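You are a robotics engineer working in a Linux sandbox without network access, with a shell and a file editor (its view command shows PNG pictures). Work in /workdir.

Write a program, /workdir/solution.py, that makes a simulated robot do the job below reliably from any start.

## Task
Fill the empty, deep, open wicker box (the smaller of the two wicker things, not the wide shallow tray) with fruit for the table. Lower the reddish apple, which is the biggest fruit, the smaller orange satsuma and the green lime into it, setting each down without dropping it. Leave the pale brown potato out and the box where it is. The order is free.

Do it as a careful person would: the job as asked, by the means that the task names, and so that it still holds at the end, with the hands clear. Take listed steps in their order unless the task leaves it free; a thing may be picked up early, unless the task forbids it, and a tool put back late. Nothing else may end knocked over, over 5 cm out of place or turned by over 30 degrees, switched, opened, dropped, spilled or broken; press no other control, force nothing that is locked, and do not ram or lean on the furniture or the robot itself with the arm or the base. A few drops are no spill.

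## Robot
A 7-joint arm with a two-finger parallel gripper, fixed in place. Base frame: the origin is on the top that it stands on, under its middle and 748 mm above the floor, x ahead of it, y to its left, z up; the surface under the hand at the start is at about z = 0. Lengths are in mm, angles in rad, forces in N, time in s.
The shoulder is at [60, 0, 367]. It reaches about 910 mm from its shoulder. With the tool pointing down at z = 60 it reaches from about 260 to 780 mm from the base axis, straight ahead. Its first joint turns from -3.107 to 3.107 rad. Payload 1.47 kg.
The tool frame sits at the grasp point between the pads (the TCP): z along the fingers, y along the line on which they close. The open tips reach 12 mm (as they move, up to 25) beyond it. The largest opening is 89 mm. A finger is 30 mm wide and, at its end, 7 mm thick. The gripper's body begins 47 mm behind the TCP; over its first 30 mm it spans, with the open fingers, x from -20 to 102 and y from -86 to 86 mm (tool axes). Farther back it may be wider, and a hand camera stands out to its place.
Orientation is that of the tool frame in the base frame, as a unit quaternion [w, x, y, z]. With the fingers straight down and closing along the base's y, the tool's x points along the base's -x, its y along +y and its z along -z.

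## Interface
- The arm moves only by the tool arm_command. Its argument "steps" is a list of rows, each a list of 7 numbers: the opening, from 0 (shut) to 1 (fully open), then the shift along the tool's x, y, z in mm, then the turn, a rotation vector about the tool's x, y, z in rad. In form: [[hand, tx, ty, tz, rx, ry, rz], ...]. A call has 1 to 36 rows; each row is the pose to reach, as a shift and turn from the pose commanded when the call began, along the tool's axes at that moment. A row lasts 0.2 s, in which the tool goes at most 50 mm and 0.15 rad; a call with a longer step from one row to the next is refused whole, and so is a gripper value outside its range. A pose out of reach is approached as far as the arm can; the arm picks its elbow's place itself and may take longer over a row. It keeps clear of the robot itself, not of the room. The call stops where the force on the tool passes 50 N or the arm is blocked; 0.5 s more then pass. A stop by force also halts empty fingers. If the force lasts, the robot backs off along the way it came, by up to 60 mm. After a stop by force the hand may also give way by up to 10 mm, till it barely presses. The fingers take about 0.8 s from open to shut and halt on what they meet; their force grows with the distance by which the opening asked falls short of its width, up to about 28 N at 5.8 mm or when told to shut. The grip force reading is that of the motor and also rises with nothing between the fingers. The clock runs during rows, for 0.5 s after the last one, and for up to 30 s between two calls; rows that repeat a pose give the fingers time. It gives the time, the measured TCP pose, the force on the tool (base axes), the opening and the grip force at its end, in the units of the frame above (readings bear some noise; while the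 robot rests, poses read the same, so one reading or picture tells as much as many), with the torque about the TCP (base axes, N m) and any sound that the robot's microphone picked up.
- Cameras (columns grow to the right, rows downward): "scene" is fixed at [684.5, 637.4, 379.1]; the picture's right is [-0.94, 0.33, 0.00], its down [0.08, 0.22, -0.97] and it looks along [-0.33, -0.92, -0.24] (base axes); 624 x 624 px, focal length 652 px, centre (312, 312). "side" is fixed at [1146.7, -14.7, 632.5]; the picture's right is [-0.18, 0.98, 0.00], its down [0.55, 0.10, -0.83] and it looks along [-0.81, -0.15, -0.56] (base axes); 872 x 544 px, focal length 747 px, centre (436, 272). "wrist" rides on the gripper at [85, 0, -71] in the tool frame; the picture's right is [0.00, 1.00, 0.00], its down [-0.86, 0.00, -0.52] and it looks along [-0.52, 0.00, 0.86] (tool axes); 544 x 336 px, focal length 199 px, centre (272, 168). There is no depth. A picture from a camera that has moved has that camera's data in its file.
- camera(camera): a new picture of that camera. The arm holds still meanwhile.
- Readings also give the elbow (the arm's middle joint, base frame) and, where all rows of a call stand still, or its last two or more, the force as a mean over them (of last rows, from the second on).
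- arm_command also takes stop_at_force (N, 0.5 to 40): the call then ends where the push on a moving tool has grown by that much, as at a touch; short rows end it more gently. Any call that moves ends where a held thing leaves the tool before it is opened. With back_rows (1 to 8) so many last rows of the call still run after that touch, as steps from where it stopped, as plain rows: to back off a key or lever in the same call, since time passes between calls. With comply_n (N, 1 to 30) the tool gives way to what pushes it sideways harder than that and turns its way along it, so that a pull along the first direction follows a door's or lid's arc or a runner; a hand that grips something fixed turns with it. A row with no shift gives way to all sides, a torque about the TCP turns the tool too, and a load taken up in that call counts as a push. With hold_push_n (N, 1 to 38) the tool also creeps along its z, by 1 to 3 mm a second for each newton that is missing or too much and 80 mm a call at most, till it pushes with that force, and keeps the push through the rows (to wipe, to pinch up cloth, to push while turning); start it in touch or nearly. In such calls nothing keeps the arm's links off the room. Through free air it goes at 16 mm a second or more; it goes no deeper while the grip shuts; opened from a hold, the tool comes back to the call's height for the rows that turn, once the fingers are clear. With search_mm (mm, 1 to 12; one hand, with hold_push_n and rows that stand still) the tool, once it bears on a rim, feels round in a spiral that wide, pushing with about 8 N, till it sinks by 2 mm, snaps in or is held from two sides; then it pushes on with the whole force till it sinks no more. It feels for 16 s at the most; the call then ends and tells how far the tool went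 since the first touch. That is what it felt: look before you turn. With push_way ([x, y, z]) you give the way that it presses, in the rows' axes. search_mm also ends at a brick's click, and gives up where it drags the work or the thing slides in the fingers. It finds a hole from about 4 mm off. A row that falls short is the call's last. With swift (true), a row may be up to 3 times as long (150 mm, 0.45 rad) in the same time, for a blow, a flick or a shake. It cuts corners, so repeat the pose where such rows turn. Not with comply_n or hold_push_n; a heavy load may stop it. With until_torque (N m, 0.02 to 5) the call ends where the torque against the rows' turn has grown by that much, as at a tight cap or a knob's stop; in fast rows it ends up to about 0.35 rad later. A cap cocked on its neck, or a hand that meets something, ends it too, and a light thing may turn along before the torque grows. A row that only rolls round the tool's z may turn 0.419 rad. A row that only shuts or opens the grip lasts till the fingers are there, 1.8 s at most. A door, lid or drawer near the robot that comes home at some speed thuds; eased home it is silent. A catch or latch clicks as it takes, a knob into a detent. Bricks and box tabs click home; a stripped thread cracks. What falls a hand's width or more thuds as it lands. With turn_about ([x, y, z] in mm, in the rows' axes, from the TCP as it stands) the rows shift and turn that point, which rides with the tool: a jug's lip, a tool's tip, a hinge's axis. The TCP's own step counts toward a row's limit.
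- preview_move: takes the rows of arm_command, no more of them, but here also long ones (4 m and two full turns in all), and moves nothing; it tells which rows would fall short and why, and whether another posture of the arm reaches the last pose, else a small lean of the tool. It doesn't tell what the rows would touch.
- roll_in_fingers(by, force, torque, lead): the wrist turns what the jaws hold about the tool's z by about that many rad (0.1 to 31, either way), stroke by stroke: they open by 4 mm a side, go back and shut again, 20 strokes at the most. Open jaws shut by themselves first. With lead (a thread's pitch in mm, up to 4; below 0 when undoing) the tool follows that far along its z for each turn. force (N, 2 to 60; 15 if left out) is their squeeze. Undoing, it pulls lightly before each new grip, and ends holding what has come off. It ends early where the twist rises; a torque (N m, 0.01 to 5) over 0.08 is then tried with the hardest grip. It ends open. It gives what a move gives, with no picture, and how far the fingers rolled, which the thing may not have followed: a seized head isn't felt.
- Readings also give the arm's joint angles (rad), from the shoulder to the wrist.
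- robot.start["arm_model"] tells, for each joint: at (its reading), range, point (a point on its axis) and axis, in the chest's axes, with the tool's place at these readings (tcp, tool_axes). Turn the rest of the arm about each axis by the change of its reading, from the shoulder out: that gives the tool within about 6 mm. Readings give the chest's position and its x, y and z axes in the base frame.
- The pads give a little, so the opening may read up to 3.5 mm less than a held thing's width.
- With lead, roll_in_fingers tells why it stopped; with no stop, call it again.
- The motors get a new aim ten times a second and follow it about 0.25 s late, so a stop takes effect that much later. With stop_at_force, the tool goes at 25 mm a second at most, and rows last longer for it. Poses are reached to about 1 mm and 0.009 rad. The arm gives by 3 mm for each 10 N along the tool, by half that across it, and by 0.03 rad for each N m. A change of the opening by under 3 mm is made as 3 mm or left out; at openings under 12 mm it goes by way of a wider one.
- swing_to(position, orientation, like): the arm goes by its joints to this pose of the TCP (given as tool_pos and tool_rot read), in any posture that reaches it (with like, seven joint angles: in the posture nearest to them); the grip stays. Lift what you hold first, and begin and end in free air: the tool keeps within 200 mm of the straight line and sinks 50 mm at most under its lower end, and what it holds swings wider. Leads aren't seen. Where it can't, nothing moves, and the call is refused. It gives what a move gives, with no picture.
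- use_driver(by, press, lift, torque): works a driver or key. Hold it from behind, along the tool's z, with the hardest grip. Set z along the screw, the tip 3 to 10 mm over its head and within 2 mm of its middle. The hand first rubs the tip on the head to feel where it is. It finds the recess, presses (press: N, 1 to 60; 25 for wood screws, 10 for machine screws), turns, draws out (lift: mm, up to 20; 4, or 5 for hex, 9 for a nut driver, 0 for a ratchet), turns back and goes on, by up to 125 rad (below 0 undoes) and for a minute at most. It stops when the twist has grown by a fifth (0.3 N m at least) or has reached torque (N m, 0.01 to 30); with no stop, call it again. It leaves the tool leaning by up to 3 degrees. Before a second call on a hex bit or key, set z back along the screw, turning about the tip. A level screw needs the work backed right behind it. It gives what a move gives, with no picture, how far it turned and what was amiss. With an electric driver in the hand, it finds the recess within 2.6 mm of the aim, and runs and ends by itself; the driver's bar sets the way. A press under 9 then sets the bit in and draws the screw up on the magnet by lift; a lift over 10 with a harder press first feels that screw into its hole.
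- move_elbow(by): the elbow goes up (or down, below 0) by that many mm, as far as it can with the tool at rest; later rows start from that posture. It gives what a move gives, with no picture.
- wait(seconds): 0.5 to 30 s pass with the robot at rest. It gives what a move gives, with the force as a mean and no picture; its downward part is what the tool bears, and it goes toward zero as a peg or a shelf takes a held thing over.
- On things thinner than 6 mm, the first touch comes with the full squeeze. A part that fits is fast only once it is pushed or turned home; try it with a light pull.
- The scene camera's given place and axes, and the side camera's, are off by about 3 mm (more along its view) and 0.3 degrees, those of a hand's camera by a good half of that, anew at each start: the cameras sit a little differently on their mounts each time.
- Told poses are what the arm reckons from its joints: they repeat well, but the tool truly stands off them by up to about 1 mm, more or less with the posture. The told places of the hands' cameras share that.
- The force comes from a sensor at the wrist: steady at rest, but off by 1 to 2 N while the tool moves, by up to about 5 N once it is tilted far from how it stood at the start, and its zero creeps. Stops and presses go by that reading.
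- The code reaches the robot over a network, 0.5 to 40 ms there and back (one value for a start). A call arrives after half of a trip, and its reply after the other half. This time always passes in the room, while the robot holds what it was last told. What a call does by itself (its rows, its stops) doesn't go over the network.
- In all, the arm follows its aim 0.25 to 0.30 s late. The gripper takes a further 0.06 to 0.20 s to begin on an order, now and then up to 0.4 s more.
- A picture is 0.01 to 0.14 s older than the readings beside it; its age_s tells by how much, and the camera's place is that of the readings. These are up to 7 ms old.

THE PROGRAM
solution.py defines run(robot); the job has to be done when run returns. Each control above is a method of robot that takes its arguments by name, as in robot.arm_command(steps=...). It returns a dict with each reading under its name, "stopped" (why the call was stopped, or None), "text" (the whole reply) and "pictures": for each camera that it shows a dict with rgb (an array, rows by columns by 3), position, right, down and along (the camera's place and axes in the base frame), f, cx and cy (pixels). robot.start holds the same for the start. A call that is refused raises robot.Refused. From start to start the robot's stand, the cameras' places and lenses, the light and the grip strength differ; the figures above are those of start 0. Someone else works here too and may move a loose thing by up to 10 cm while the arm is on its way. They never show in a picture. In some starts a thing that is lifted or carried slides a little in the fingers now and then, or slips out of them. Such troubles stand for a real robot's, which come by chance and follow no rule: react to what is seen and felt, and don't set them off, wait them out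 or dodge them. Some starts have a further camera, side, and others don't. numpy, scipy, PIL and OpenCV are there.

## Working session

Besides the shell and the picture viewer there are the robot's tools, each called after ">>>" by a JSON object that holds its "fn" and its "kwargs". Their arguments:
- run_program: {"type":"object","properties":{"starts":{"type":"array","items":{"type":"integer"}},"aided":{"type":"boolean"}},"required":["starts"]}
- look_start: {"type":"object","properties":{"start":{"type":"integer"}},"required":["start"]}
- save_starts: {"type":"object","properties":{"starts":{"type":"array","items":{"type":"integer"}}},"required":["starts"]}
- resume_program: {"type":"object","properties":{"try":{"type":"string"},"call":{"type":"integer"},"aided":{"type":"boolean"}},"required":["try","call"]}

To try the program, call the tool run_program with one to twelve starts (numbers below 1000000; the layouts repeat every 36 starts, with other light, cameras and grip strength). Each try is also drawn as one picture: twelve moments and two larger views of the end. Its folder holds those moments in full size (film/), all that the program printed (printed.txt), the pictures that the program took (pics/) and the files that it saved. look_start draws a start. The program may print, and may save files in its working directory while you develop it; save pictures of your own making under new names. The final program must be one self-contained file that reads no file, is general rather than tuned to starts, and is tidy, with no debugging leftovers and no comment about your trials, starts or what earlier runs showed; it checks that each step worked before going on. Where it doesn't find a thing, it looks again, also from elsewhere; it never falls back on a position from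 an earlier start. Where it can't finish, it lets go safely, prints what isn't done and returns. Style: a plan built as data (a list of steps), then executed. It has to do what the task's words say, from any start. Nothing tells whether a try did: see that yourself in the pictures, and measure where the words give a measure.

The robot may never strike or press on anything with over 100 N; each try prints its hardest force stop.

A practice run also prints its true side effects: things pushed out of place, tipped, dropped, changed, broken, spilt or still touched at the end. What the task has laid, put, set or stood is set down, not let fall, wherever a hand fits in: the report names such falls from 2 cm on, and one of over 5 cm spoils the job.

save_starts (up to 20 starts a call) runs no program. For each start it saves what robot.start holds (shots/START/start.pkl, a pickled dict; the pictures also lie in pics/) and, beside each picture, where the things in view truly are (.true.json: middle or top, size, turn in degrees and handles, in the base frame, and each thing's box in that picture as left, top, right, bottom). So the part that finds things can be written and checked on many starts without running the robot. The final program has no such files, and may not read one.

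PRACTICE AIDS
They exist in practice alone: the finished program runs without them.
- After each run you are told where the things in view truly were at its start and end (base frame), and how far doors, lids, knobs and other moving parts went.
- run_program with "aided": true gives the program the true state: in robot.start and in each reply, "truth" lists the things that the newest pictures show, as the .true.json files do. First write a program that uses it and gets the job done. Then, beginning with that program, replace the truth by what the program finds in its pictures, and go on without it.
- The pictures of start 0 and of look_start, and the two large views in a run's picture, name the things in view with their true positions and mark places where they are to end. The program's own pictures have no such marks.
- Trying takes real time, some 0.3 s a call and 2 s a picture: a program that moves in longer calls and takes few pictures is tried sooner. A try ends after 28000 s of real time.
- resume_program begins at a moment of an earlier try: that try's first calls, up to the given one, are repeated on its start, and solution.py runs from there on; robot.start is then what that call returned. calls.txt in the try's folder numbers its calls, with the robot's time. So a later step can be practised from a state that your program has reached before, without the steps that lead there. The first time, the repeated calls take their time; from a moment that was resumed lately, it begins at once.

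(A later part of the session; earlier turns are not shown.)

>>> {"fn": "run_program", "kwargs": {"starts": [21,25,29,33,47,100,1234,50001,777777,314159]}}

```text
start 21: the program ran to its end; ended at 121 s after 61 calls; force stops 0; side effects: none; picture: runs/009_start21/film.png
truly, at the start (base frame, mm): apple middle [495.0, 0.0, 31.0], turned -135.0 degrees; napkin basket middle [622.0, -297.0, 56.0], turned -133.0 degrees; satsuma middle [355.0, -71.0, 22.0], turned -135.0 degrees; lime middle [296.0, -226.0, 22.0], turned -135.0 degrees; potato middle [134.0, -247.0, 24.0], turned -135.0 degrees; coaster middle [481.0, -424.0, 52.0], turned -128.0 degrees; coaster middle [480.0, -425.0, 44.0], turned -133.0 degrees; coaster middle [480.0, -425.0, 36.0], turned -134.0 degrees; coaster middle [483.0, -422.0, 28.0], turned -132.0 degrees; coaster middle [482.0, -423.0, 20.0], turned -133.0 degrees; coaster middle [482.0, -423.0, 12.0], turned -130.0 degrees; woven tray middle [552.0, -332.0, 31.0], turned -135.0 degrees
truly, at the end (base frame, mm): apple middle [657.0, -284.0, 47.0], turned -135.0 degrees; napkin basket middle [622.0, -297.0, 56.0], turned -133.0 degrees; satsuma middle [605.0, -338.0, 38.0], turned -124.0 degrees; lime middle [590.0, -280.0, 38.0], turned -130.0 degrees; woven tray middle [552.0, -332.0, 31.0], turned -135.0 degrees; coaster middle [481.0, -424.0, 52.0], turned -128.0 degrees; coaster middle [480.0, -425.0, 44.0], turned -133.0 degrees; coaster middle [480.0, -425.0, 36.0], turned -134.0 degrees; coaster middle [483.0, -422.0, 28.0], turned -132.0 degrees; coaster middle [482.0, -423.0, 20.0], turned -133.0 degrees; coaster middle [482.0, -423.0, 12.0], turned -130.0 degrees; pepper pot middle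 [834.0, -438.0, 39.0], turned -135.0 degrees; salt pot middle [884.0, -389.0, 39.0], turned -135.0 degrees
DBG touch lime True 0.1 [ 2.4 -0.   8.9] [8.0, -32.0, 0.0, 0.03] [ 593.5 -283.3   38. ] 48.1
DBG touch satsuma True -1.2 [-0.3 -0.  10.7] [40.0, 17.0, -0.77, 0.37] [ 606.9 -340.5   37.9] 52.9
DBG touch apple True -5.4 [-2.6 -0.  11.1] [-35.5, 15.0, 0.75, 0.32] [ 657.6 -283.2   44.7] 72.2
DBG [ 0.7 -0.2  0.1] [ 621.3 -299.7  102.1] -132.9 120.6
Done: all three fruits are in the box.

start 25: the program ran to its end; ended at 118 s after 61 calls; force stops 0; side effects: none; picture: runs/009_start25/film.png
truly, at the start (base frame, mm): apple middle [495.0, 0.0, 31.0], turned -135.0 degrees; napkin basket middle [622.0, -297.0, 56.0], turned -133.0 degrees; satsuma middle [355.0, -71.0, 22.0], turned -135.0 degrees; lime middle [296.0, -226.0, 22.0], turned -135.0 degrees; coaster middle [481.0, -424.0, 52.0], turned -128.0 degrees; coaster middle [480.0, -425.0, 44.0], turned -133.0 degrees; coaster middle [480.0, -425.0, 36.0], turned -134.0 degrees; coaster middle [483.0, -422.0, 28.0], turned -132.0 degrees; coaster middle [482.0, -423.0, 20.0], turned -133.0 degrees; coaster middle [482.0, -423.0, 12.0], turned -130.0 degrees; woven tray middle [552.0, -332.0, 31.0], turned -135.0 degrees; potato middle [134.0, -247.0, 24.0], turned -135.0 degrees
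truly, at the end (base frame, mm): apple middle [657.0, -282.0, 47.0], turned -135.0 degrees; napkin basket middle [622.0, -297.0, 56.0], turned -133.0 degrees; satsuma middle [607.0, -337.0, 38.0], turned -124.0 degrees; lime middle [592.0, -279.0, 38.0], turned -131.0 degrees; woven tray middle [552.0, -332.0, 31.0], turned -135.0 degrees; coaster middle [481.0, -424.0, 52.0], turned -128.0 degrees; coaster middle [480.0, -425.0, 44.0], turned -133.0 degrees; coaster middle [480.0, -425.0, 36.0], turned -134.0 degrees; coaster middle [483.0, -422.0, 28.0], turned -132.0 degrees; coaster middle [482.0, -423.0, 20.0], turned -133.0 degrees; coaster middle [482.0, -423.0, 12.0], turned -130.0 degrees; pepper pot middle [834.0, -438.0, 39.0], turned -135.0 degrees; salt pot middle [884.0, -389.0, 39.0], turned -135.0 degrees
DBG touch lime True -0.8 [2.3 0.  9.3] [8.0, -32.0, 0.0, 0.03] [ 595.1 -281.3   38.6] 47.4
DBG touch satsuma True -0.8 [2.3 0.  9.5] [40.0, 17.0, -0.77, 0.37] [ 608.5 -338.9   39. ] 53.1
DBG touch apple True 1.0 [ 0.8 -0.   2.3] [-35.5, 15.0, 0.75, 0.32] [ 658.8 -281.1   47.6] 72.0
DBG [0.5 0.3 1.5] [ 621.2 -296.2  104.3] -133.0 118.5
Done: all three fruits are in the box.

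start 29: the program ran to its end; ended at 110 s after 57 calls; force stops 0; side effects: none; picture: runs/009_start29/film.png
truly, at the start (base frame, mm): apple middle [530.0, 35.0, 31.0], turned -135.0 degrees; napkin basket middle [658.0, -262.0, 56.0], turned -133.0 degrees; satsuma middle [391.0, -36.0, 22.0], turned -135.0 degrees; lime middle [332.0, -191.0, 22.0], turned -135.0 degrees; coaster middle [516.0, -389.0, 52.0], turned -128.0 degrees; coaster middle [515.0, -390.0, 44.0], turned -133.0 degrees; coaster middle [516.0, -390.0, 36.0], turned -134.0 degrees; coaster middle [518.0, -387.0, 28.0], turned -132.0 degrees; coaster middle [517.0, -388.0, 20.0], turned -133.0 degrees; coaster middle [517.0, -388.0, 12.0], turned -130.0 degrees; potato middle [170.0, -212.0, 24.0], turned -135.0 degrees; woven tray middle [587.0, -297.0, 31.0], turned -135.0 degrees
truly, at the end (base frame, mm): apple middle [693.0, -246.0, 47.0], turned -139.0 degrees; napkin basket middle [658.0, -261.0, 56.0], turned -133.0 degrees; satsuma middle [643.0, -302.0, 38.0], turned -139.0 degrees; lime middle [628.0, -243.0, 38.0], turned -130.0 degrees; woven tray middle [587.0, -297.0, 31.0], turned -135.0 degrees; coaster middle [516.0, -389.0, 52.0], turned -128.0 degrees; coaster middle [515.0, -390.0, 44.0], turned -133.0 degrees; coaster middle [516.0, -390.0, 36.0], turned -134.0 degrees; coaster middle [518.0, -387.0, 28.0], turned -132.0 degrees; coaster middle [517.0, -388.0, 20.0], turned -133.0 degrees; coaster middle [517.0, -388.0, 12.0], turned -130.0 degrees; pepper pot middle [870.0, -403.0, 39.0], turned -135.0 degrees; salt pot middle [919.0, -353.0, 39.0], turned -135.0 degrees
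DBG touch lime True -2.3 [ 2.  -0.   9.7] [8.0, -32.0, 0.0, 0.03] [ 631.  -246.7   38.8] 48.4
DBG touch satsuma True -0.7 [1.2 0.  8.7] [40.0, 17.0, -0.77, 0.37] [ 643.9 -303.8   39.3] 53.2
DBG touch apple True -0.7 [-0.3  0.   3.3] [-35.5, 15.0, 0.75, 0.32] [ 694.8 -245.9   47.6] 72.0
DBG [ 1.3 -0.2  2. ] [ 658.2 -260.6  105.3] -132.8 109.8
Done: all three fruits are in the box.

start 33: the program ran to its end; ended at 112 s after 57 calls; force stops 0; side effects: none; picture: runs/009_start33/film.png
truly, at the start (base frame, mm): apple middle [530.0, 35.0, 31.0], turned -135.0 degrees; napkin basket middle [658.0, -262.0, 56.0], turned -133.0 degrees; satsuma middle [391.0, -36.0, 22.0], turned -135.0 degrees; lime middle [332.0, -191.0, 22.0], turned -135.0 degrees
truly, at the end (base frame, mm): apple middle [692.0, -247.0, 47.0], turned -139.0 degrees; napkin basket middle [658.0, -262.0, 56.0], turned -133.0 degrees; satsuma middle [642.0, -301.0, 38.0], turned -139.0 degrees; lime middle [625.0, -244.0, 38.0], turned -131.0 degrees; woven tray middle [587.0, -297.0, 31.0], turned -135.0 degrees; coaster middle [516.0, -389.0, 52.0], turned -128.0 degrees; coaster middle [515.0, -390.0, 44.0], turned -133.0 degrees; coaster middle [515.0, -390.0, 36.0], turned -134.0 degrees; coaster middle [518.0, -387.0, 28.0], turned -132.0 degrees; coaster middle [517.0, -388.0, 20.0], turned -133.0 degrees; coaster middle [517.0, -388.0, 12.0], turned -130.0 degrees; pepper pot middle [870.0, -403.0, 39.0], turned -135.0 degrees; salt pot middle [919.0, -354.0, 39.0], turned -135.0 degrees
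DBG touch lime True 1.7 [4.  0.  7.9] [8.0, -32.0, 0.0, 0.03] [ 628.8 -246.7   37.7] 48.8
DBG touch satsuma True 2.9 [ 2.7 -0.   7. ] [40.0, 17.0, -0.77, 0.37] [ 642.4 -304.    37.8] 52.8
DBG touch apple True 1.5 [ 1.7 -0.   4.1] [-35.5, 15.0, 0.75, 0.32] [ 693.4 -246.5   46. ] 72.0
DBG [-0.3 -1.1 -0.8] [ 655.6 -261.6  103.4] -133.2 112.3
Done: all three fruits are in the box.

start 47: the program ran to its end; ended at 110 s after 57 calls; force stops 0; side effects: none; picture: runs/009_start47/film.png
truly, at the start (base frame, mm): apple middle [530.0, 35.0, 31.0], turned -135.0 degrees; napkin basket middle [658.0, -262.0, 56.0], turned -133.0 degrees; satsuma middle [391.0, -36.0, 22.0], turned -135.0 degrees; lime middle [332.0, -191.0, 22.0], turned -135.0 degrees; coaster middle [516.0, -389.0, 52.0], turned -128.0 degrees; coaster middle [515.0, -390.0, 44.0], turned -133.0 degrees; potato middle [170.0, -212.0, 24.0], turned -135.0 degrees; coaster middle [515.0, -390.0, 36.0], turned -134.0 degrees; coaster middle [518.0, -387.0, 28.0], turned -132.0 degrees; coaster middle [517.0, -388.0, 20.0], turned -133.0 degrees; woven tray middle [587.0, -297.0, 31.0], turned -135.0 degrees; coaster middle [517.0, -388.0, 12.0], turned -130.0 degrees
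truly, at the end (base frame, mm): apple middle [692.0, -246.0, 47.0], turned -139.0 degrees; napkin basket middle [658.0, -262.0, 56.0], turned -133.0 degrees; satsuma middle [643.0, -301.0, 38.0], turned -139.0 degrees; lime middle [626.0, -243.0, 38.0], turned -130.0 degrees; woven tray middle [587.0, -297.0, 31.0], turned -135.0 degrees; coaster middle [516.0, -389.0, 52.0], turned -128.0 degrees; coaster middle [515.0, -390.0, 44.0], turned -133.0 degrees; coaster middle [515.0, -390.0, 36.0], turned -134.0 degrees; coaster middle [518.0, -387.0, 28.0], turned -132.0 degrees; coaster middle [517.0, -388.0, 20.0], turned -133.0 degrees; coaster middle [517.0, -388.0, 12.0], turned -130.0 degrees; pepper pot middle [870.0, -403.0, 39.0], turned -135.0 degrees; salt pot middle [919.0, -354.0, 39.0], turned -135.0 degrees
DBG touch lime True 1.1 [3.4 0.  9. ] [8.0, -32.0, 0.0, 0.03] [ 630.2 -246.6   37.8] 48.4
DBG touch satsuma True -0.1 [1.  0.  9.4] [40.0, 17.0, -0.77, 0.37] [ 643.4 -304.1   38.4] 53.6
DBG touch apple True 0.3 [ 0.5 -0.   4.9] [-35.5, 15.0, 0.75, 0.32] [ 694.4 -245.6   46. ] 71.9
DBG [ 0.1 -2.4 -0.4] [ 657.1 -261.   104.1] -133.4 110.3
Done: all three fruits are in the box.

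start 100: the program ran to its end; ended at 121 s after 61 calls; force stops 0; side effects: none; picture: runs/009_start100/film.png
truly, at the start (base frame, mm): apple middle [200.0, 350.0, 31.0], turned 0.0 degrees; napkin basket middle [320.0, 650.0, 56.0], turned 2.0 degrees; satsuma middle [349.0, 302.0, 22.0], turned 0.0 degrees; lime middle [501.0, 370.0, 22.0], turned 0.0 degrees
truly, at the end (base frame, mm): apple middle [287.0, 666.0, 47.0], turned -5.0 degrees; napkin basket middle [320.0, 650.0, 56.0], turned 2.0 degrees; satsuma middle [359.0, 666.0, 38.0], turned -2.0 degrees; lime middle [329.0, 615.0, 38.0], turned 5.0 degrees; woven tray middle [395.0, 625.0, 31.0], turned 0.0 degrees; coaster middle [510.0, 640.0, 52.0], turned 7.0 degrees; coaster middle [512.0, 640.0, 44.0], turned 2.0 degrees; coaster middle [511.0, 640.0, 36.0], turned 1.0 degrees; coaster middle [507.0, 640.0, 28.0], turned 3.0 degrees; coaster middle [508.0, 640.0, 20.0], turned 2.0 degrees; coaster middle [509.0, 640.0, 12.0], turned 5.0 degrees; pepper pot middle [270.0, 900.0, 39.0], turned 0.0 degrees; salt pot middle [200.0, 900.0, 39.0], turned 0.0 degrees
DBG touch lime True 0.4 [ 2.4 -0.   9.7] [8.0, -32.0, 0.0, 0.03] [329.8 620.   37.8] 47.5
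DBG touch satsuma True 1.3 [ 1.7 -0.   9. ] [40.0, 17.0, -0.77, 0.37] [360.9 669.7  37.9] 51.7
DBG touch apple True 6.3 [2.7 0.  0.1] [-33.53, 17.11, 0.73, 0.31] [286.2 667.7  45.4] 71.9
DBG [-1.2 -0.4 -0.6] [321.8 649.9 102.1] 2.1 121.0
Done: all three fruits are in the box.

start 1234: the program ran to its end; ended at 123 s after 61 calls; force stops 0; side effects: none; picture: runs/009_start1234/film.png
truly, at the start (base frame, mm): apple middle [495.0, 0.0, 31.0], turned -135.0 degrees; napkin basket middle [622.0, -297.0, 56.0], turned -133.0 degrees; satsuma middle [355.0, -71.0, 22.0], turned -135.0 degrees; lime middle [296.0, -226.0, 22.0], turned -135.0 degrees; coaster middle [481.0, -424.0, 52.0], turned -128.0 degrees; coaster middle [480.0, -425.0, 44.0], turned -133.0 degrees; coaster middle [480.0, -425.0, 36.0], turned -134.0 degrees; coaster middle [483.0, -422.0, 28.0], turned -132.0 degrees; coaster middle [482.0, -423.0, 20.0], turned -133.0 degrees; coaster middle [482.0, -423.0, 12.0], turned -130.0 degrees; woven tray middle [552.0, -332.0, 31.0], turned -135.0 degrees; potato middle [134.0, -247.0, 24.0], turned -135.0 degrees
truly, at the end (base frame, mm): apple middle [657.0, -282.0, 47.0], turned -136.0 degrees; napkin basket middle [622.0, -297.0, 56.0], turned -133.0 degrees; satsuma middle [605.0, -338.0, 38.0], turned -125.0 degrees; lime middle [590.0, -279.0, 38.0], turned -131.0 degrees; woven tray middle [552.0, -332.0, 31.0], turned -135.0 degrees; coaster middle [481.0, -424.0, 52.0], turned -128.0 degrees; coaster middle [480.0, -425.0, 44.0], turned -133.0 degrees; coaster middle [480.0, -425.0, 36.0], turned -134.0 degrees; coaster middle [483.0, -422.0, 28.0], turned -132.0 degrees; coaster middle [482.0,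 -423.0, 20.0], turned -133.0 degrees; coaster middle [482.0, -423.0, 12.0], turned -130.0 degrees; pepper pot middle [834.0, -438.0, 39.0], turned -135.0 degrees; salt pot middle [884.0, -389.0, 39.0], turned -135.0 degrees
DBG touch lime True 0.4 [ 2.5 -0.   8. ] [8.0, -32.0, 0.0, 0.03] [ 593.5 -282.2   39. ] 48.4
DBG touch satsuma True -4.0 [-0.6  0.  12.3] [40.0, 17.0, -0.77, 0.37] [ 607.1 -340.4   39.1] 53.0
DBG touch apple True 1.1 [0.6 0.  3.5] [-35.5, 15.0, 0.75, 0.32] [ 658.  -282.1   47. ] 72.2
DBG [-0.  -1.4  2.5] [ 620.9 -297.9  103.3] -133.1 123.0
Done: all three fruits are in the box.

start 50001: the program ran to its end; ended at 110 s after 57 calls; force stops 0; side effects: none; picture: runs/009_start50001/film.png
truly, at the start (base frame, mm): apple middle [530.0, 35.0, 31.0], turned -135.0 degrees; napkin basket middle [658.0, -262.0, 56.0], turned -133.0 degrees; satsuma middle [391.0, -36.0, 22.0], turned -135.0 degrees; lime middle [332.0, -191.0, 22.0], turned -135.0 degrees
truly, at the end (base frame, mm): apple middle [693.0, -244.0, 47.0], turned -139.0 degrees; napkin basket middle [658.0, -261.0, 56.0], turned -133.0 degrees; satsuma middle [641.0, -302.0, 38.0], turned -130.0 degrees; lime middle [627.0, -242.0, 38.0], turned -131.0 degrees; woven tray middle [587.0, -297.0, 31.0], turned -135.0 degrees; coaster middle [516.0, -389.0, 52.0], turned -128.0 degrees; coaster middle [515.0, -390.0, 44.0], turned -133.0 degrees; coaster middle [516.0, -390.0, 36.0], turned -134.0 degrees; coaster middle [518.0, -387.0, 28.0], turned -132.0 degrees; coaster middle [517.0, -388.0, 20.0], turned -133.0 degrees; coaster middle [517.0, -388.0, 12.0], turned -130.0 degrees; pepper pot middle [870.0, -403.0, 39.0], turned -135.0 degrees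; salt pot middle [919.0, -353.0, 39.0], turned -135.0 degrees
DBG touch lime True 1.7 [2.2 0.  7.7] [8.0, -32.0, 0.0, 0.03] [ 630.3 -244.5   38.4] 48.5
DBG touch satsuma True -0.6 [0.9 0.  9.5] [40.0, 17.0, -0.77, 0.37] [ 644.1 -302.3   39.2] 52.5
DBG touch apple True -1.2 [-0.1 -0.   5.7] [-35.5, 15.0, 0.75, 0.32] [ 694.4 -243.5   46.9] 72.2
DBG [ 1.1 -0.4  1. ] [ 658.  -259.1  104. ] -132.9 110.2
Done: all three fruits are in the box.

start 777777: the program ran to its end; ended at 109 s after 57 calls; force stops 0; side effects: none; picture: runs/009_start777777/film.png
truly, at the start (base frame, mm): apple middle [530.0, 35.0, 31.0], turned -135.0 degrees; napkin basket middle [658.0, -262.0, 56.0], turned -133.0 degrees; satsuma middle [391.0, -36.0, 22.0], turned -135.0 degrees; lime middle [332.0, -191.0, 22.0], turned -135.0 degrees; potato middle [170.0, -212.0, 24.0], turned -135.0 degrees; coaster middle [516.0, -389.0, 52.0], turned -128.0 degrees; coaster middle [515.0, -390.0, 44.0], turned -133.0 degrees; coaster middle [516.0, -390.0, 36.0], turned -134.0 degrees; coaster middle [518.0, -387.0, 28.0], turned -132.0 degrees; coaster middle [517.0, -388.0, 20.0], turned -133.0 degrees; coaster middle [517.0, -388.0, 12.0], turned -130.0 degrees
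truly, at the end (base frame, mm): apple middle [692.0, -245.0, 47.0], turned -139.0 degrees; napkin basket middle [658.0, -262.0, 56.0], turned -133.0 degrees; satsuma middle [642.0, -303.0, 38.0], turned -139.0 degrees; lime middle [626.0, -243.0, 38.0], turned -130.0 degrees; woven tray middle [587.0, -297.0, 31.0], turned -135.0 degrees; coaster middle [516.0, -389.0, 52.0], turned -128.0 degrees; coaster middle [515.0, -390.0, 44.0], turned -133.0 degrees; coaster middle [516.0, -390.0, 36.0], turned -134.0 degrees; coaster middle [518.0, -387.0, 28.0], turned -132.0 degrees; coaster middle [517.0, -388.0, 20.0], turned -133.0 degrees; coaster middle [517.0, -388.0, 12.0], turned -130.0 degrees; pepper pot middle [870.0, -403.0, 39.0], turned -135.0 degrees; salt pot middle [919.0, -353.0, 39.0], turned -135.0 degrees
DBG touch lime True 1.9 [1.8 0.  5.4] [8.0, -32.0, 0.0, 0.03] [ 629.7 -245.9   39. ] 48.3
DBG touch satsuma True -0.2 [ 0.7 -0.   8.1] [40.0, 17.0, -0.77, 0.37] [ 643.  -304.6   39.5] 53.2
DBG touch apple True -0.8 [0.6 0.  3.7] [-35.5, 15.0, 0.75, 0.32] [ 692.9 -244.8   48.4] 72.1
DBG [-1.7  2.6  2.6] [ 656.3 -260.8  104.9] -133.2 108.9
Done: all three fruits are in the box.

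start 314159: the program ran to its end; ended at 122 s after 61 calls; force stops 0; side effects: none; picture: runs/009_start314159/film.png
truly, at the start (base frame, mm): apple middle [495.0, 0.0, 31.0], turned -135.0 degrees; napkin basket middle [622.0, -297.0, 56.0], turned -133.0 degrees; satsuma middle [355.0, -71.0, 22.0], turned -135.0 degrees; lime middle [296.0, -226.0, 22.0], turned -135.0 degrees; coaster middle [481.0, -424.0, 52.0], turned -128.0 degrees; coaster middle [480.0, -425.0, 44.0], turned -133.0 degrees; coaster middle [480.0, -425.0, 36.0], turned -134.0 degrees; coaster middle [483.0, -422.0, 28.0], turned -132.0 degrees; coaster middle [482.0, -423.0, 20.0], turned -133.0 degrees; coaster middle [482.0, -423.0, 12.0], turned -130.0 degrees; potato middle [134.0, -247.0, 24.0], turned -135.0 degrees; woven tray middle [552.0, -332.0, 31.0], turned -135.0 degrees
truly, at the end (base frame, mm): apple middle [657.0, -281.0, 47.0], turned -135.0 degrees; napkin basket middle [622.0, -297.0, 56.0], turned -133.0 degrees; satsuma middle [607.0, -338.0, 38.0], turned -124.0 degrees; lime middle [591.0, -279.0, 38.0], turned -131.0 degrees; woven tray middle [552.0, -332.0, 31.0], turned -135.0 degrees; coaster middle [481.0, -424.0, 52.0], turned -128.0 degrees; coaster middle [480.0, -425.0, 44.0], turned -133.0 degrees; coaster middle [480.0, -425.0, 36.0], turned -134.0 degrees; coaster middle [483.0, -422.0, 28.0], turned -132.0 degrees; coaster middle [482.0, -423.0, 20.0], turned -133.0 degrees; coaster middle [482.0, -423.0, 12.0], turned -130.0 degrees; pepper pot middle [834.0, -438.0, 39.0], turned -135.0 degrees; salt pot middle [884.0, -389.0, 39.0], turned -135.0 degrees
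DBG touch lime True -0.3 [2.7 0.  9.1] [8.0, -32.0, 0.0, 0.03] [ 593.5 -281.7   38.4] 48.0
DBG touch satsuma True -2.2 [0.4 0.  9.3] [40.0, 17.0, -0.77, 0.37] [ 607.3 -339.7   39.9] 52.8
DBG touch apple True 1.4 [1. 0. 4.] [-35.5, 15.0, 0.75, 0.32] [ 657.8 -281.6   46. ] 72.0
DBG [-0.1 -0.2  1. ] [ 619.7 -297.4  102.6] -133.1 121.6
Done: all three fruits are in the box.
```

>>> {"fn": "save_starts", "kwargs": {"starts": [20,22,23,24,26,27,28,30,31,32,34,35,64,136,56,58,59,60]}}

```text
shots/20: start.pkl, pics/000_scene.true.json, pics/000_wrist.true.json, pics/000_side.true.json
shots/22: start.pkl, pics/000_scene.true.json, pics/000_wrist.true.json, pics/000_side.true.json
shots/23: start.pkl, pics/000_scene.true.json, pics/000_wrist.true.json, pics/000_side.true.json
shots/24: start.pkl, pics/000_scene.true.json, pics/000_wrist.true.json, pics/000_side.true.json
shots/26: start.pkl, pics/000_scene.true.json, pics/000_wrist.true.json, pics/000_side.true.json
shots/27: start.pkl, pics/000_scene.true.json, pics/000_wrist.true.json, pics/000_side.true.json
shots/28: start.pkl, pics/000_scene.true.json, pics/000_wrist.true.json, pics/000_side.true.json
shots/30: start.pkl, pics/000_scene.true.json, pics/000_wrist.true.json, pics/000_side.true.json
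shots/31: start.pkl, pics/000_scene.true.json, pics/000_wrist.true.json, pics/000_side.true.json
shots/32: start.pkl, pics/000_scene.true.json, pics/000_wrist.true.json, pics/000_side.true.json
shots/34: start.pkl, pics/000_scene.true.json, pics/000_wrist.true.json, pics/000_side.true.json
shots/35: start.pkl, pics/000_scene.true.json, pics/000_wrist.true.json, pics/000_side.true.json
shots/64: start.pkl, pics/000_scene.true.json, pics/000_wrist.true.json, pics/000_side.true.json
shots/136: start.pkl, pics/000_scene.true.json, pics/000_wrist.true.json, pics/000_side.true.json
shots/56: start.pkl, pics/000_scene.true.json, pics/000_wrist.true.json, pics/000_side.true.json
shots/58: start.pkl, pics/000_scene.true.json, pics/000_wrist.true.json, pics/000_side.true.json
shots/59: start.pkl, pics/000_scene.true.json, pics/000_wrist.true.json, pics/000_side.true.json
shots/60: start.pkl, pics/000_scene.true.json, pics/000_wrist.true.json, pics/000_side.true.json
```

View /workdir/runs/009_start100/film.png

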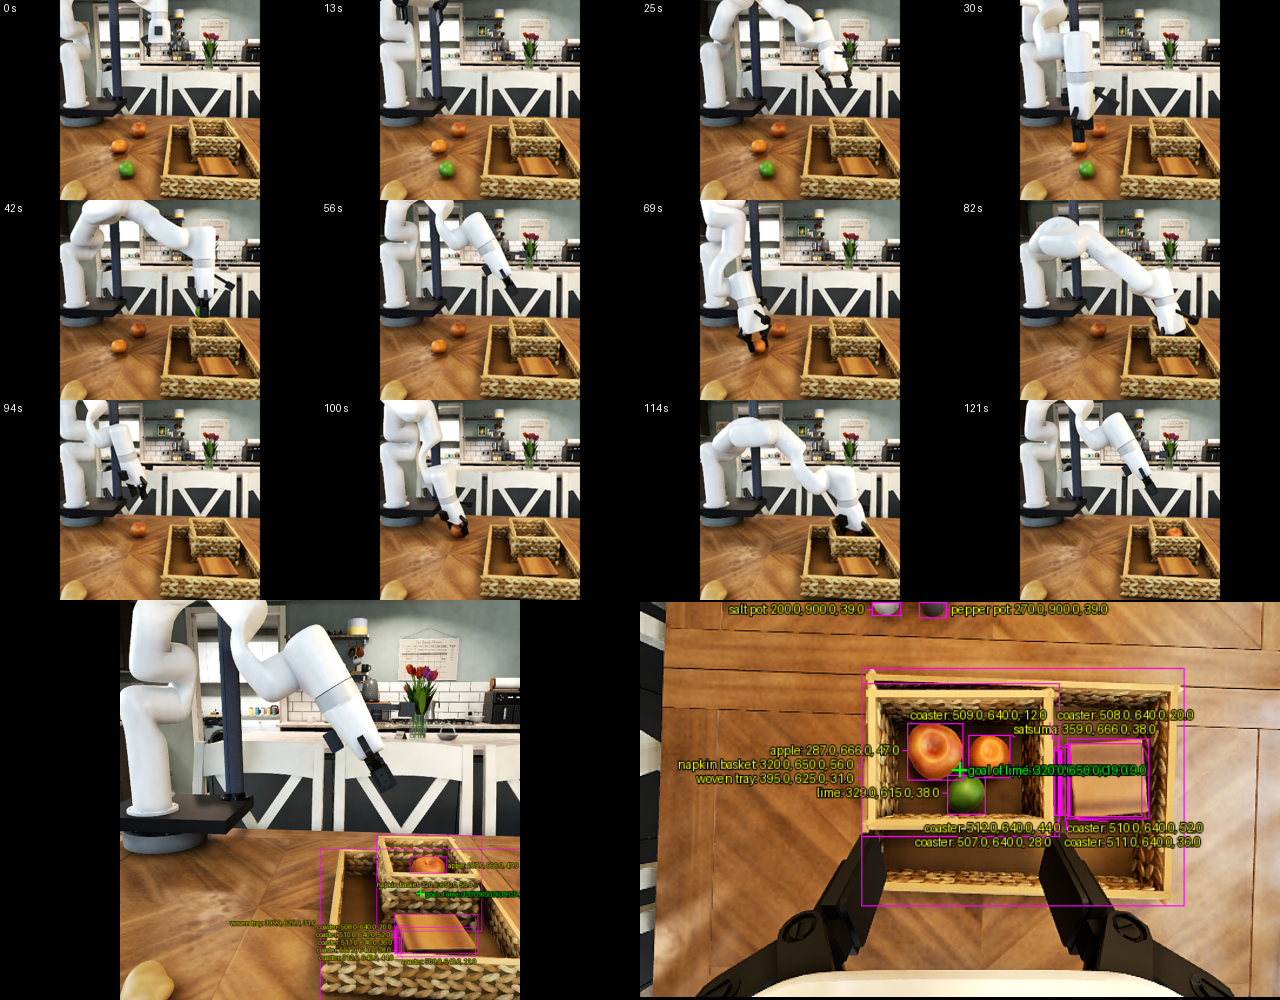

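```bash
cd /workdir; python - <<'E'
import json,glob,pickle,os,numpy as np
for n in sorted(int(os.path.basename(d)) for d in glob.glob('shots/*')):
    T={}
    for f in glob.glob(f'shots/{n}/pics/*.true.json'):
        d=json.load(open(f)); d=d if isinstance(d,list) else d.get('things',d)
        for t in d: T[t['name']]=t
    s=pickle.load(open(f'shots/{n}/start.pkl','rb'))
    print(n,n%36,*[(k[:3],[int(x) for x in T[k]['centre'][:2]]) for k in('apple','napkin basket','lime') if k in T],T['napkin basket']['yaw'] if 'napkin basket' in T else None,np.round(s['tool_pos']),np.round(s['joint angles'],1),list(s['pictures']))
E
```

```text
0 0 ('app', [566, 71]) ('nap', [693, -226]) ('lim', [367, -156]) -133.0 [449.  90. 381.] [ 1.6 -0.7 -1.   2.1 -0.6  1.4 -2.4] ['scene', 'wrist', 'side']
1 1 ('app', [495, 0]) ('nap', [622, -297]) ('lim', [296, -226]) -133.0 [459. -63. 334.] [-1.7 -0.9  1.2  2.2  0.8  1.5  2.3] ['scene', 'wrist', 'side']
2 2 ('app', [530, 35]) ('nap', [658, -262]) ('lim', [332, -191]) -133.0 [401. 231. 386.] [ 0.9 -0.2 -0.2  2.1 -0.1  1.3 -2.5] ['scene', 'wrist', 'side']
3 3 ('app', [566, 71]) ('nap', [693, -226]) ('lim', [367, -156]) -133.0 [460. -55. 318.] [-1.7 -0.9  1.2  2.2  0.8  1.4  2.3] ['scene', 'wrist', 'side']
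4 4 ('app', [495, 0]) ('nap', [622, -297]) ('lim', [296, -226]) -133.0 [ 341. -374.  395.] [-0.9 -0.   0.   1.9 -0.   1.3  2.2] ['scene', 'wrist', 'side']
5 5 ('app', [530, 35]) ('nap', [658, -262]) ('lim', [332, -191]) -133.0 [355. 170. 402.] [ 1.  -0.5 -0.4  2.3 -0.2  1.4 -2.4] ['scene', 'wrist', 'side']
6 6 ('app', [566, 71]) ('nap', [693, -226]) ('lim', [367, -156]) -133.0 [ 383. -260.  375.] [-0.8 -0.2  0.1  2.1  0.   1.2  2.4] ['scene', 'wrist', 'side']
7 7 ('app', [495, 0]) ('nap', [622, -297]) ('lim', [296, -226]) -133.0 [452. 101. 354.] [ 1.6 -0.7 -1.1  2.2 -0.6  1.4 -2.4] ['scene', 'wrist', 'side']
8 8 ('app', [530, 35]) ('nap', [658, -262]) ('lim', [332, -191]) -133.0 [ 367. -177.  387.] [-0.6 -0.4  0.1  2.3  0.   1.3  2.6] ['scene', 'wrist', 'side']
9 9 ('app', [566, 71]) ('nap', [693, -226]) ('lim', [367, -156]) -133.0 [ 277. -281.  400.] [-1.  -0.4  0.1  2.2  0.   1.3  2.2] ['scene', 'wrist', 'side']
10 10 ('app', [495, 0]) ('nap', [622, -297]) ('lim', [296, -227]) -133.0 [378. 153. 396.] [ 1.1 -0.5 -0.5  2.2 -0.2  1.3 -2.5] ['scene', 'wrist', 'side']
11 11 ('app', [530, 35]) ('nap', [658, -262]) ('lim', [332, -191]) -133.0 [ 329. -228.  357.] [-0.9 -0.4  0.2  2.4  0.1  1.2  2.4] ['scene', 'wrist', 'side']
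12 12 ('app', [566, 71]) ('nap', [693, -226]) ('lim', [367, -156]) -133.0 [ 352. -188.  406.] [-0.7 -0.4  0.1  2.2  0.   1.3  2.5] ['scene', 'wrist', 'side']
13 13 ('app', [495, 0]) ('nap', [622, -297]) ('lim', [296, -227]) -133.0 [ 407. -221.  393.] [-0.9 -0.2  0.3  2.1  0.1  1.3  2.5] ['scene', 'wrist', 'side']
14 14 ('app', [530, 35]) ('nap', [658, -262]) ('lim', [332, -191]) -133.0 [442. 136. 314.] [ 1.7 -0.6 -1.2  2.3 -0.5  1.2 -2.4] ['scene', 'wrist', 'side']
15 15 ('app', [566, 71]) ('nap', [693, -226]) ('lim', [367, -156]) -133.0 [370. 128. 415.] [ 1.2 -0.6 -0.6  2.2 -0.3  1.4 -2.4] ['scene', 'wrist', 'side']
16 16 ('app', [495, 0]) ('nap', [622, -297]) ('lim', [296, -227]) -133.0 [ 162. -356.  329.] [-1.4 -0.3  0.1  2.4  0.   1.1  1.8] ['scene', 'wrist', 'side']
17 17 ('app', [530, 35]) ('nap', [658, -262]) ('lim', [332, -191]) -133.0 [384. -77. 421.] [-1.5 -0.9  0.8  2.2  0.6  1.6  2.3] ['scene', 'wrist', 'side']
18 18 ('app', [566, 71]) ('nap', [693, -226]) ('lim', [367, -156]) -133.0 [ 431. -168.  334.] [-1.  -0.3  0.6  2.2  0.2  1.1  2.6] ['scene', 'wrist', 'side']
19 19 ('app', [495, 0]) ('nap', [622, -297]) ('lim', [296, -226]) -133.0 [ 347. -285.  322.] [-0.8 -0.2  0.1  2.3  0.   1.1  2.3] ['scene', 'wrist', 'side']
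20 20 ('app', [530, 35]) ('nap', [658, -262]) ('lim', [332, -191]) -133.0 [ 388. -252.  376.] [-0.8 -0.2  0.1  2.1  0.   1.2  2.5] ['scene', 'wrist', 'side']
22 22 ('app', [530, 35]) ('nap', [658, -262]) ('lim', [332, -191]) -133.0 [377. 163. 403.] [ 1.  -0.5 -0.5  2.2 -0.2  1.4 -2.5] ['scene', 'wrist', 'side']
23 23 ('app', [495, 0]) ('nap', [622, -297]) ('lim', [296, -226]) -133.0 [ 436. -214.  348.] [-0.8 -0.1  0.2  2.1  0.   1.1  2.6] ['scene', 'wrist', 'side']
24 24 ('app', [530, 35]) ('nap', [658, -262]) ('lim', [332, -191]) -133.0 [ 401. -210.  411.] [-0.8 -0.3  0.2  2.1  0.1  1.3  2.5] ['scene', 'wrist', 'side']
26 26 ('app', [530, 35]) ('nap', [658, -262]) ('lim', [332, -191]) -133.0 [ 404. -197.  414.] [-0.8 -0.3  0.3  2.1  0.1  1.3  2.6] ['scene', 'wrist', 'side']
27 27 ('app', [530, 35]) ('nap', [658, -262]) ('lim', [332, -191]) -133.0 [ 456. -226.  315.] [-0.  -0.  -0.5  2.1 -0.   1.1  2.6] ['scene', 'wrist', 'side']
28 28 ('app', [200, 350]) ('nap', [320, 650]) ('lim', [501, 370]) 2.0 [391. 364. 409.] [ 0.7  0.   0.1  1.8 -0.   1.3 -2.3] ['scene', 'wrist', 'side']
30 30 ('app', [530, 35]) ('nap', [658, -262]) ('lim', [332, -191]) -133.0 [ 410. -247.  397.] [-0.8 -0.2  0.1  2.   0.   1.3  2.5] ['scene', 'wrist', 'side']
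31 31 ('app', [530, 35]) ('nap', [658, -262]) ('lim', [332, -191]) -133.0 [ 280. -228.  359.] [-0.9 -0.6  0.1  2.4  0.1  1.2  2.3] ['scene', 'wrist', 'side']
32 32 ('app', [530, 35]) ('nap', [658, -262]) ('lim', [332, -191]) -133.0 [ 432. -266.  416.] [-0.7 -0.1  0.1  1.9  0.   1.3  2.5] ['scene', 'wrist', 'side']
34 34 ('app', [530, 35]) ('nap', [658, -262]) ('lim', [332, -191]) -133.0 [455. 260. 338.] [ 0.5  0.   0.1  2.   0.   1.1 -2.6] ['scene', 'wrist', 'side']
35 35 ('app', [530, 35]) ('nap', [658, -262]) ('lim', [332, -191]) -133.0 [ 362. -288.  411.] [-0.9 -0.2  0.1  2.   0.   1.3  2.4] ['scene', 'wrist', 'side']
56 20 ('app', [530, 35]) ('nap', [658, -262]) ('lim', [332, -191]) -133.0 [380. -93. 409.] [-1.5 -0.9  0.8  2.2  0.6  1.6  2.2] ['scene', 'wrist', 'side']
58 22 ('app', [530, 35]) ('nap', [658, -262]) ('lim', [332, -191]) -133.0 [482.   5. 320.] [-1.6  0.8  1.9  2.2 -0.8  1.4 -2.5] ['scene', 'wrist', 'side']
59 23 ('app', [495, 0]) ('nap', [622, -297]) ('lim', [296, -226]) -133.0 [ 264. -274.  372.] [-1.  -0.5  0.1  2.4  0.   1.3  2.2] ['scene', 'wrist', 'side']
60 24 ('app', [530, 35]) ('nap', [658, -262]) ('lim', [332, -191]) -133.0 [ 357. -105.  416.] [-0.5 -0.6  0.1  2.3  0.1  1.4  2.7] ['scene', 'wrist', 'side']
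64 28 ('app', [200, 350]) ('nap', [320, 650]) ('lim', [501, 370]) 2.0 [-38. 516. 392.] [ 1.7  0.2  0.1  1.7 -0.   1.3 -1.4] ['scene', 'wrist', 'side']
136 28 ('app', [200, 350]) ('nap', [320, 650]) ('lim', [501, 370]) 2.0 [442. 138. 329.] [ 1.7 -0.6 -1.1  2.2 -0.6  1.2 -2.3] ['scene', 'wrist', 'side']
```

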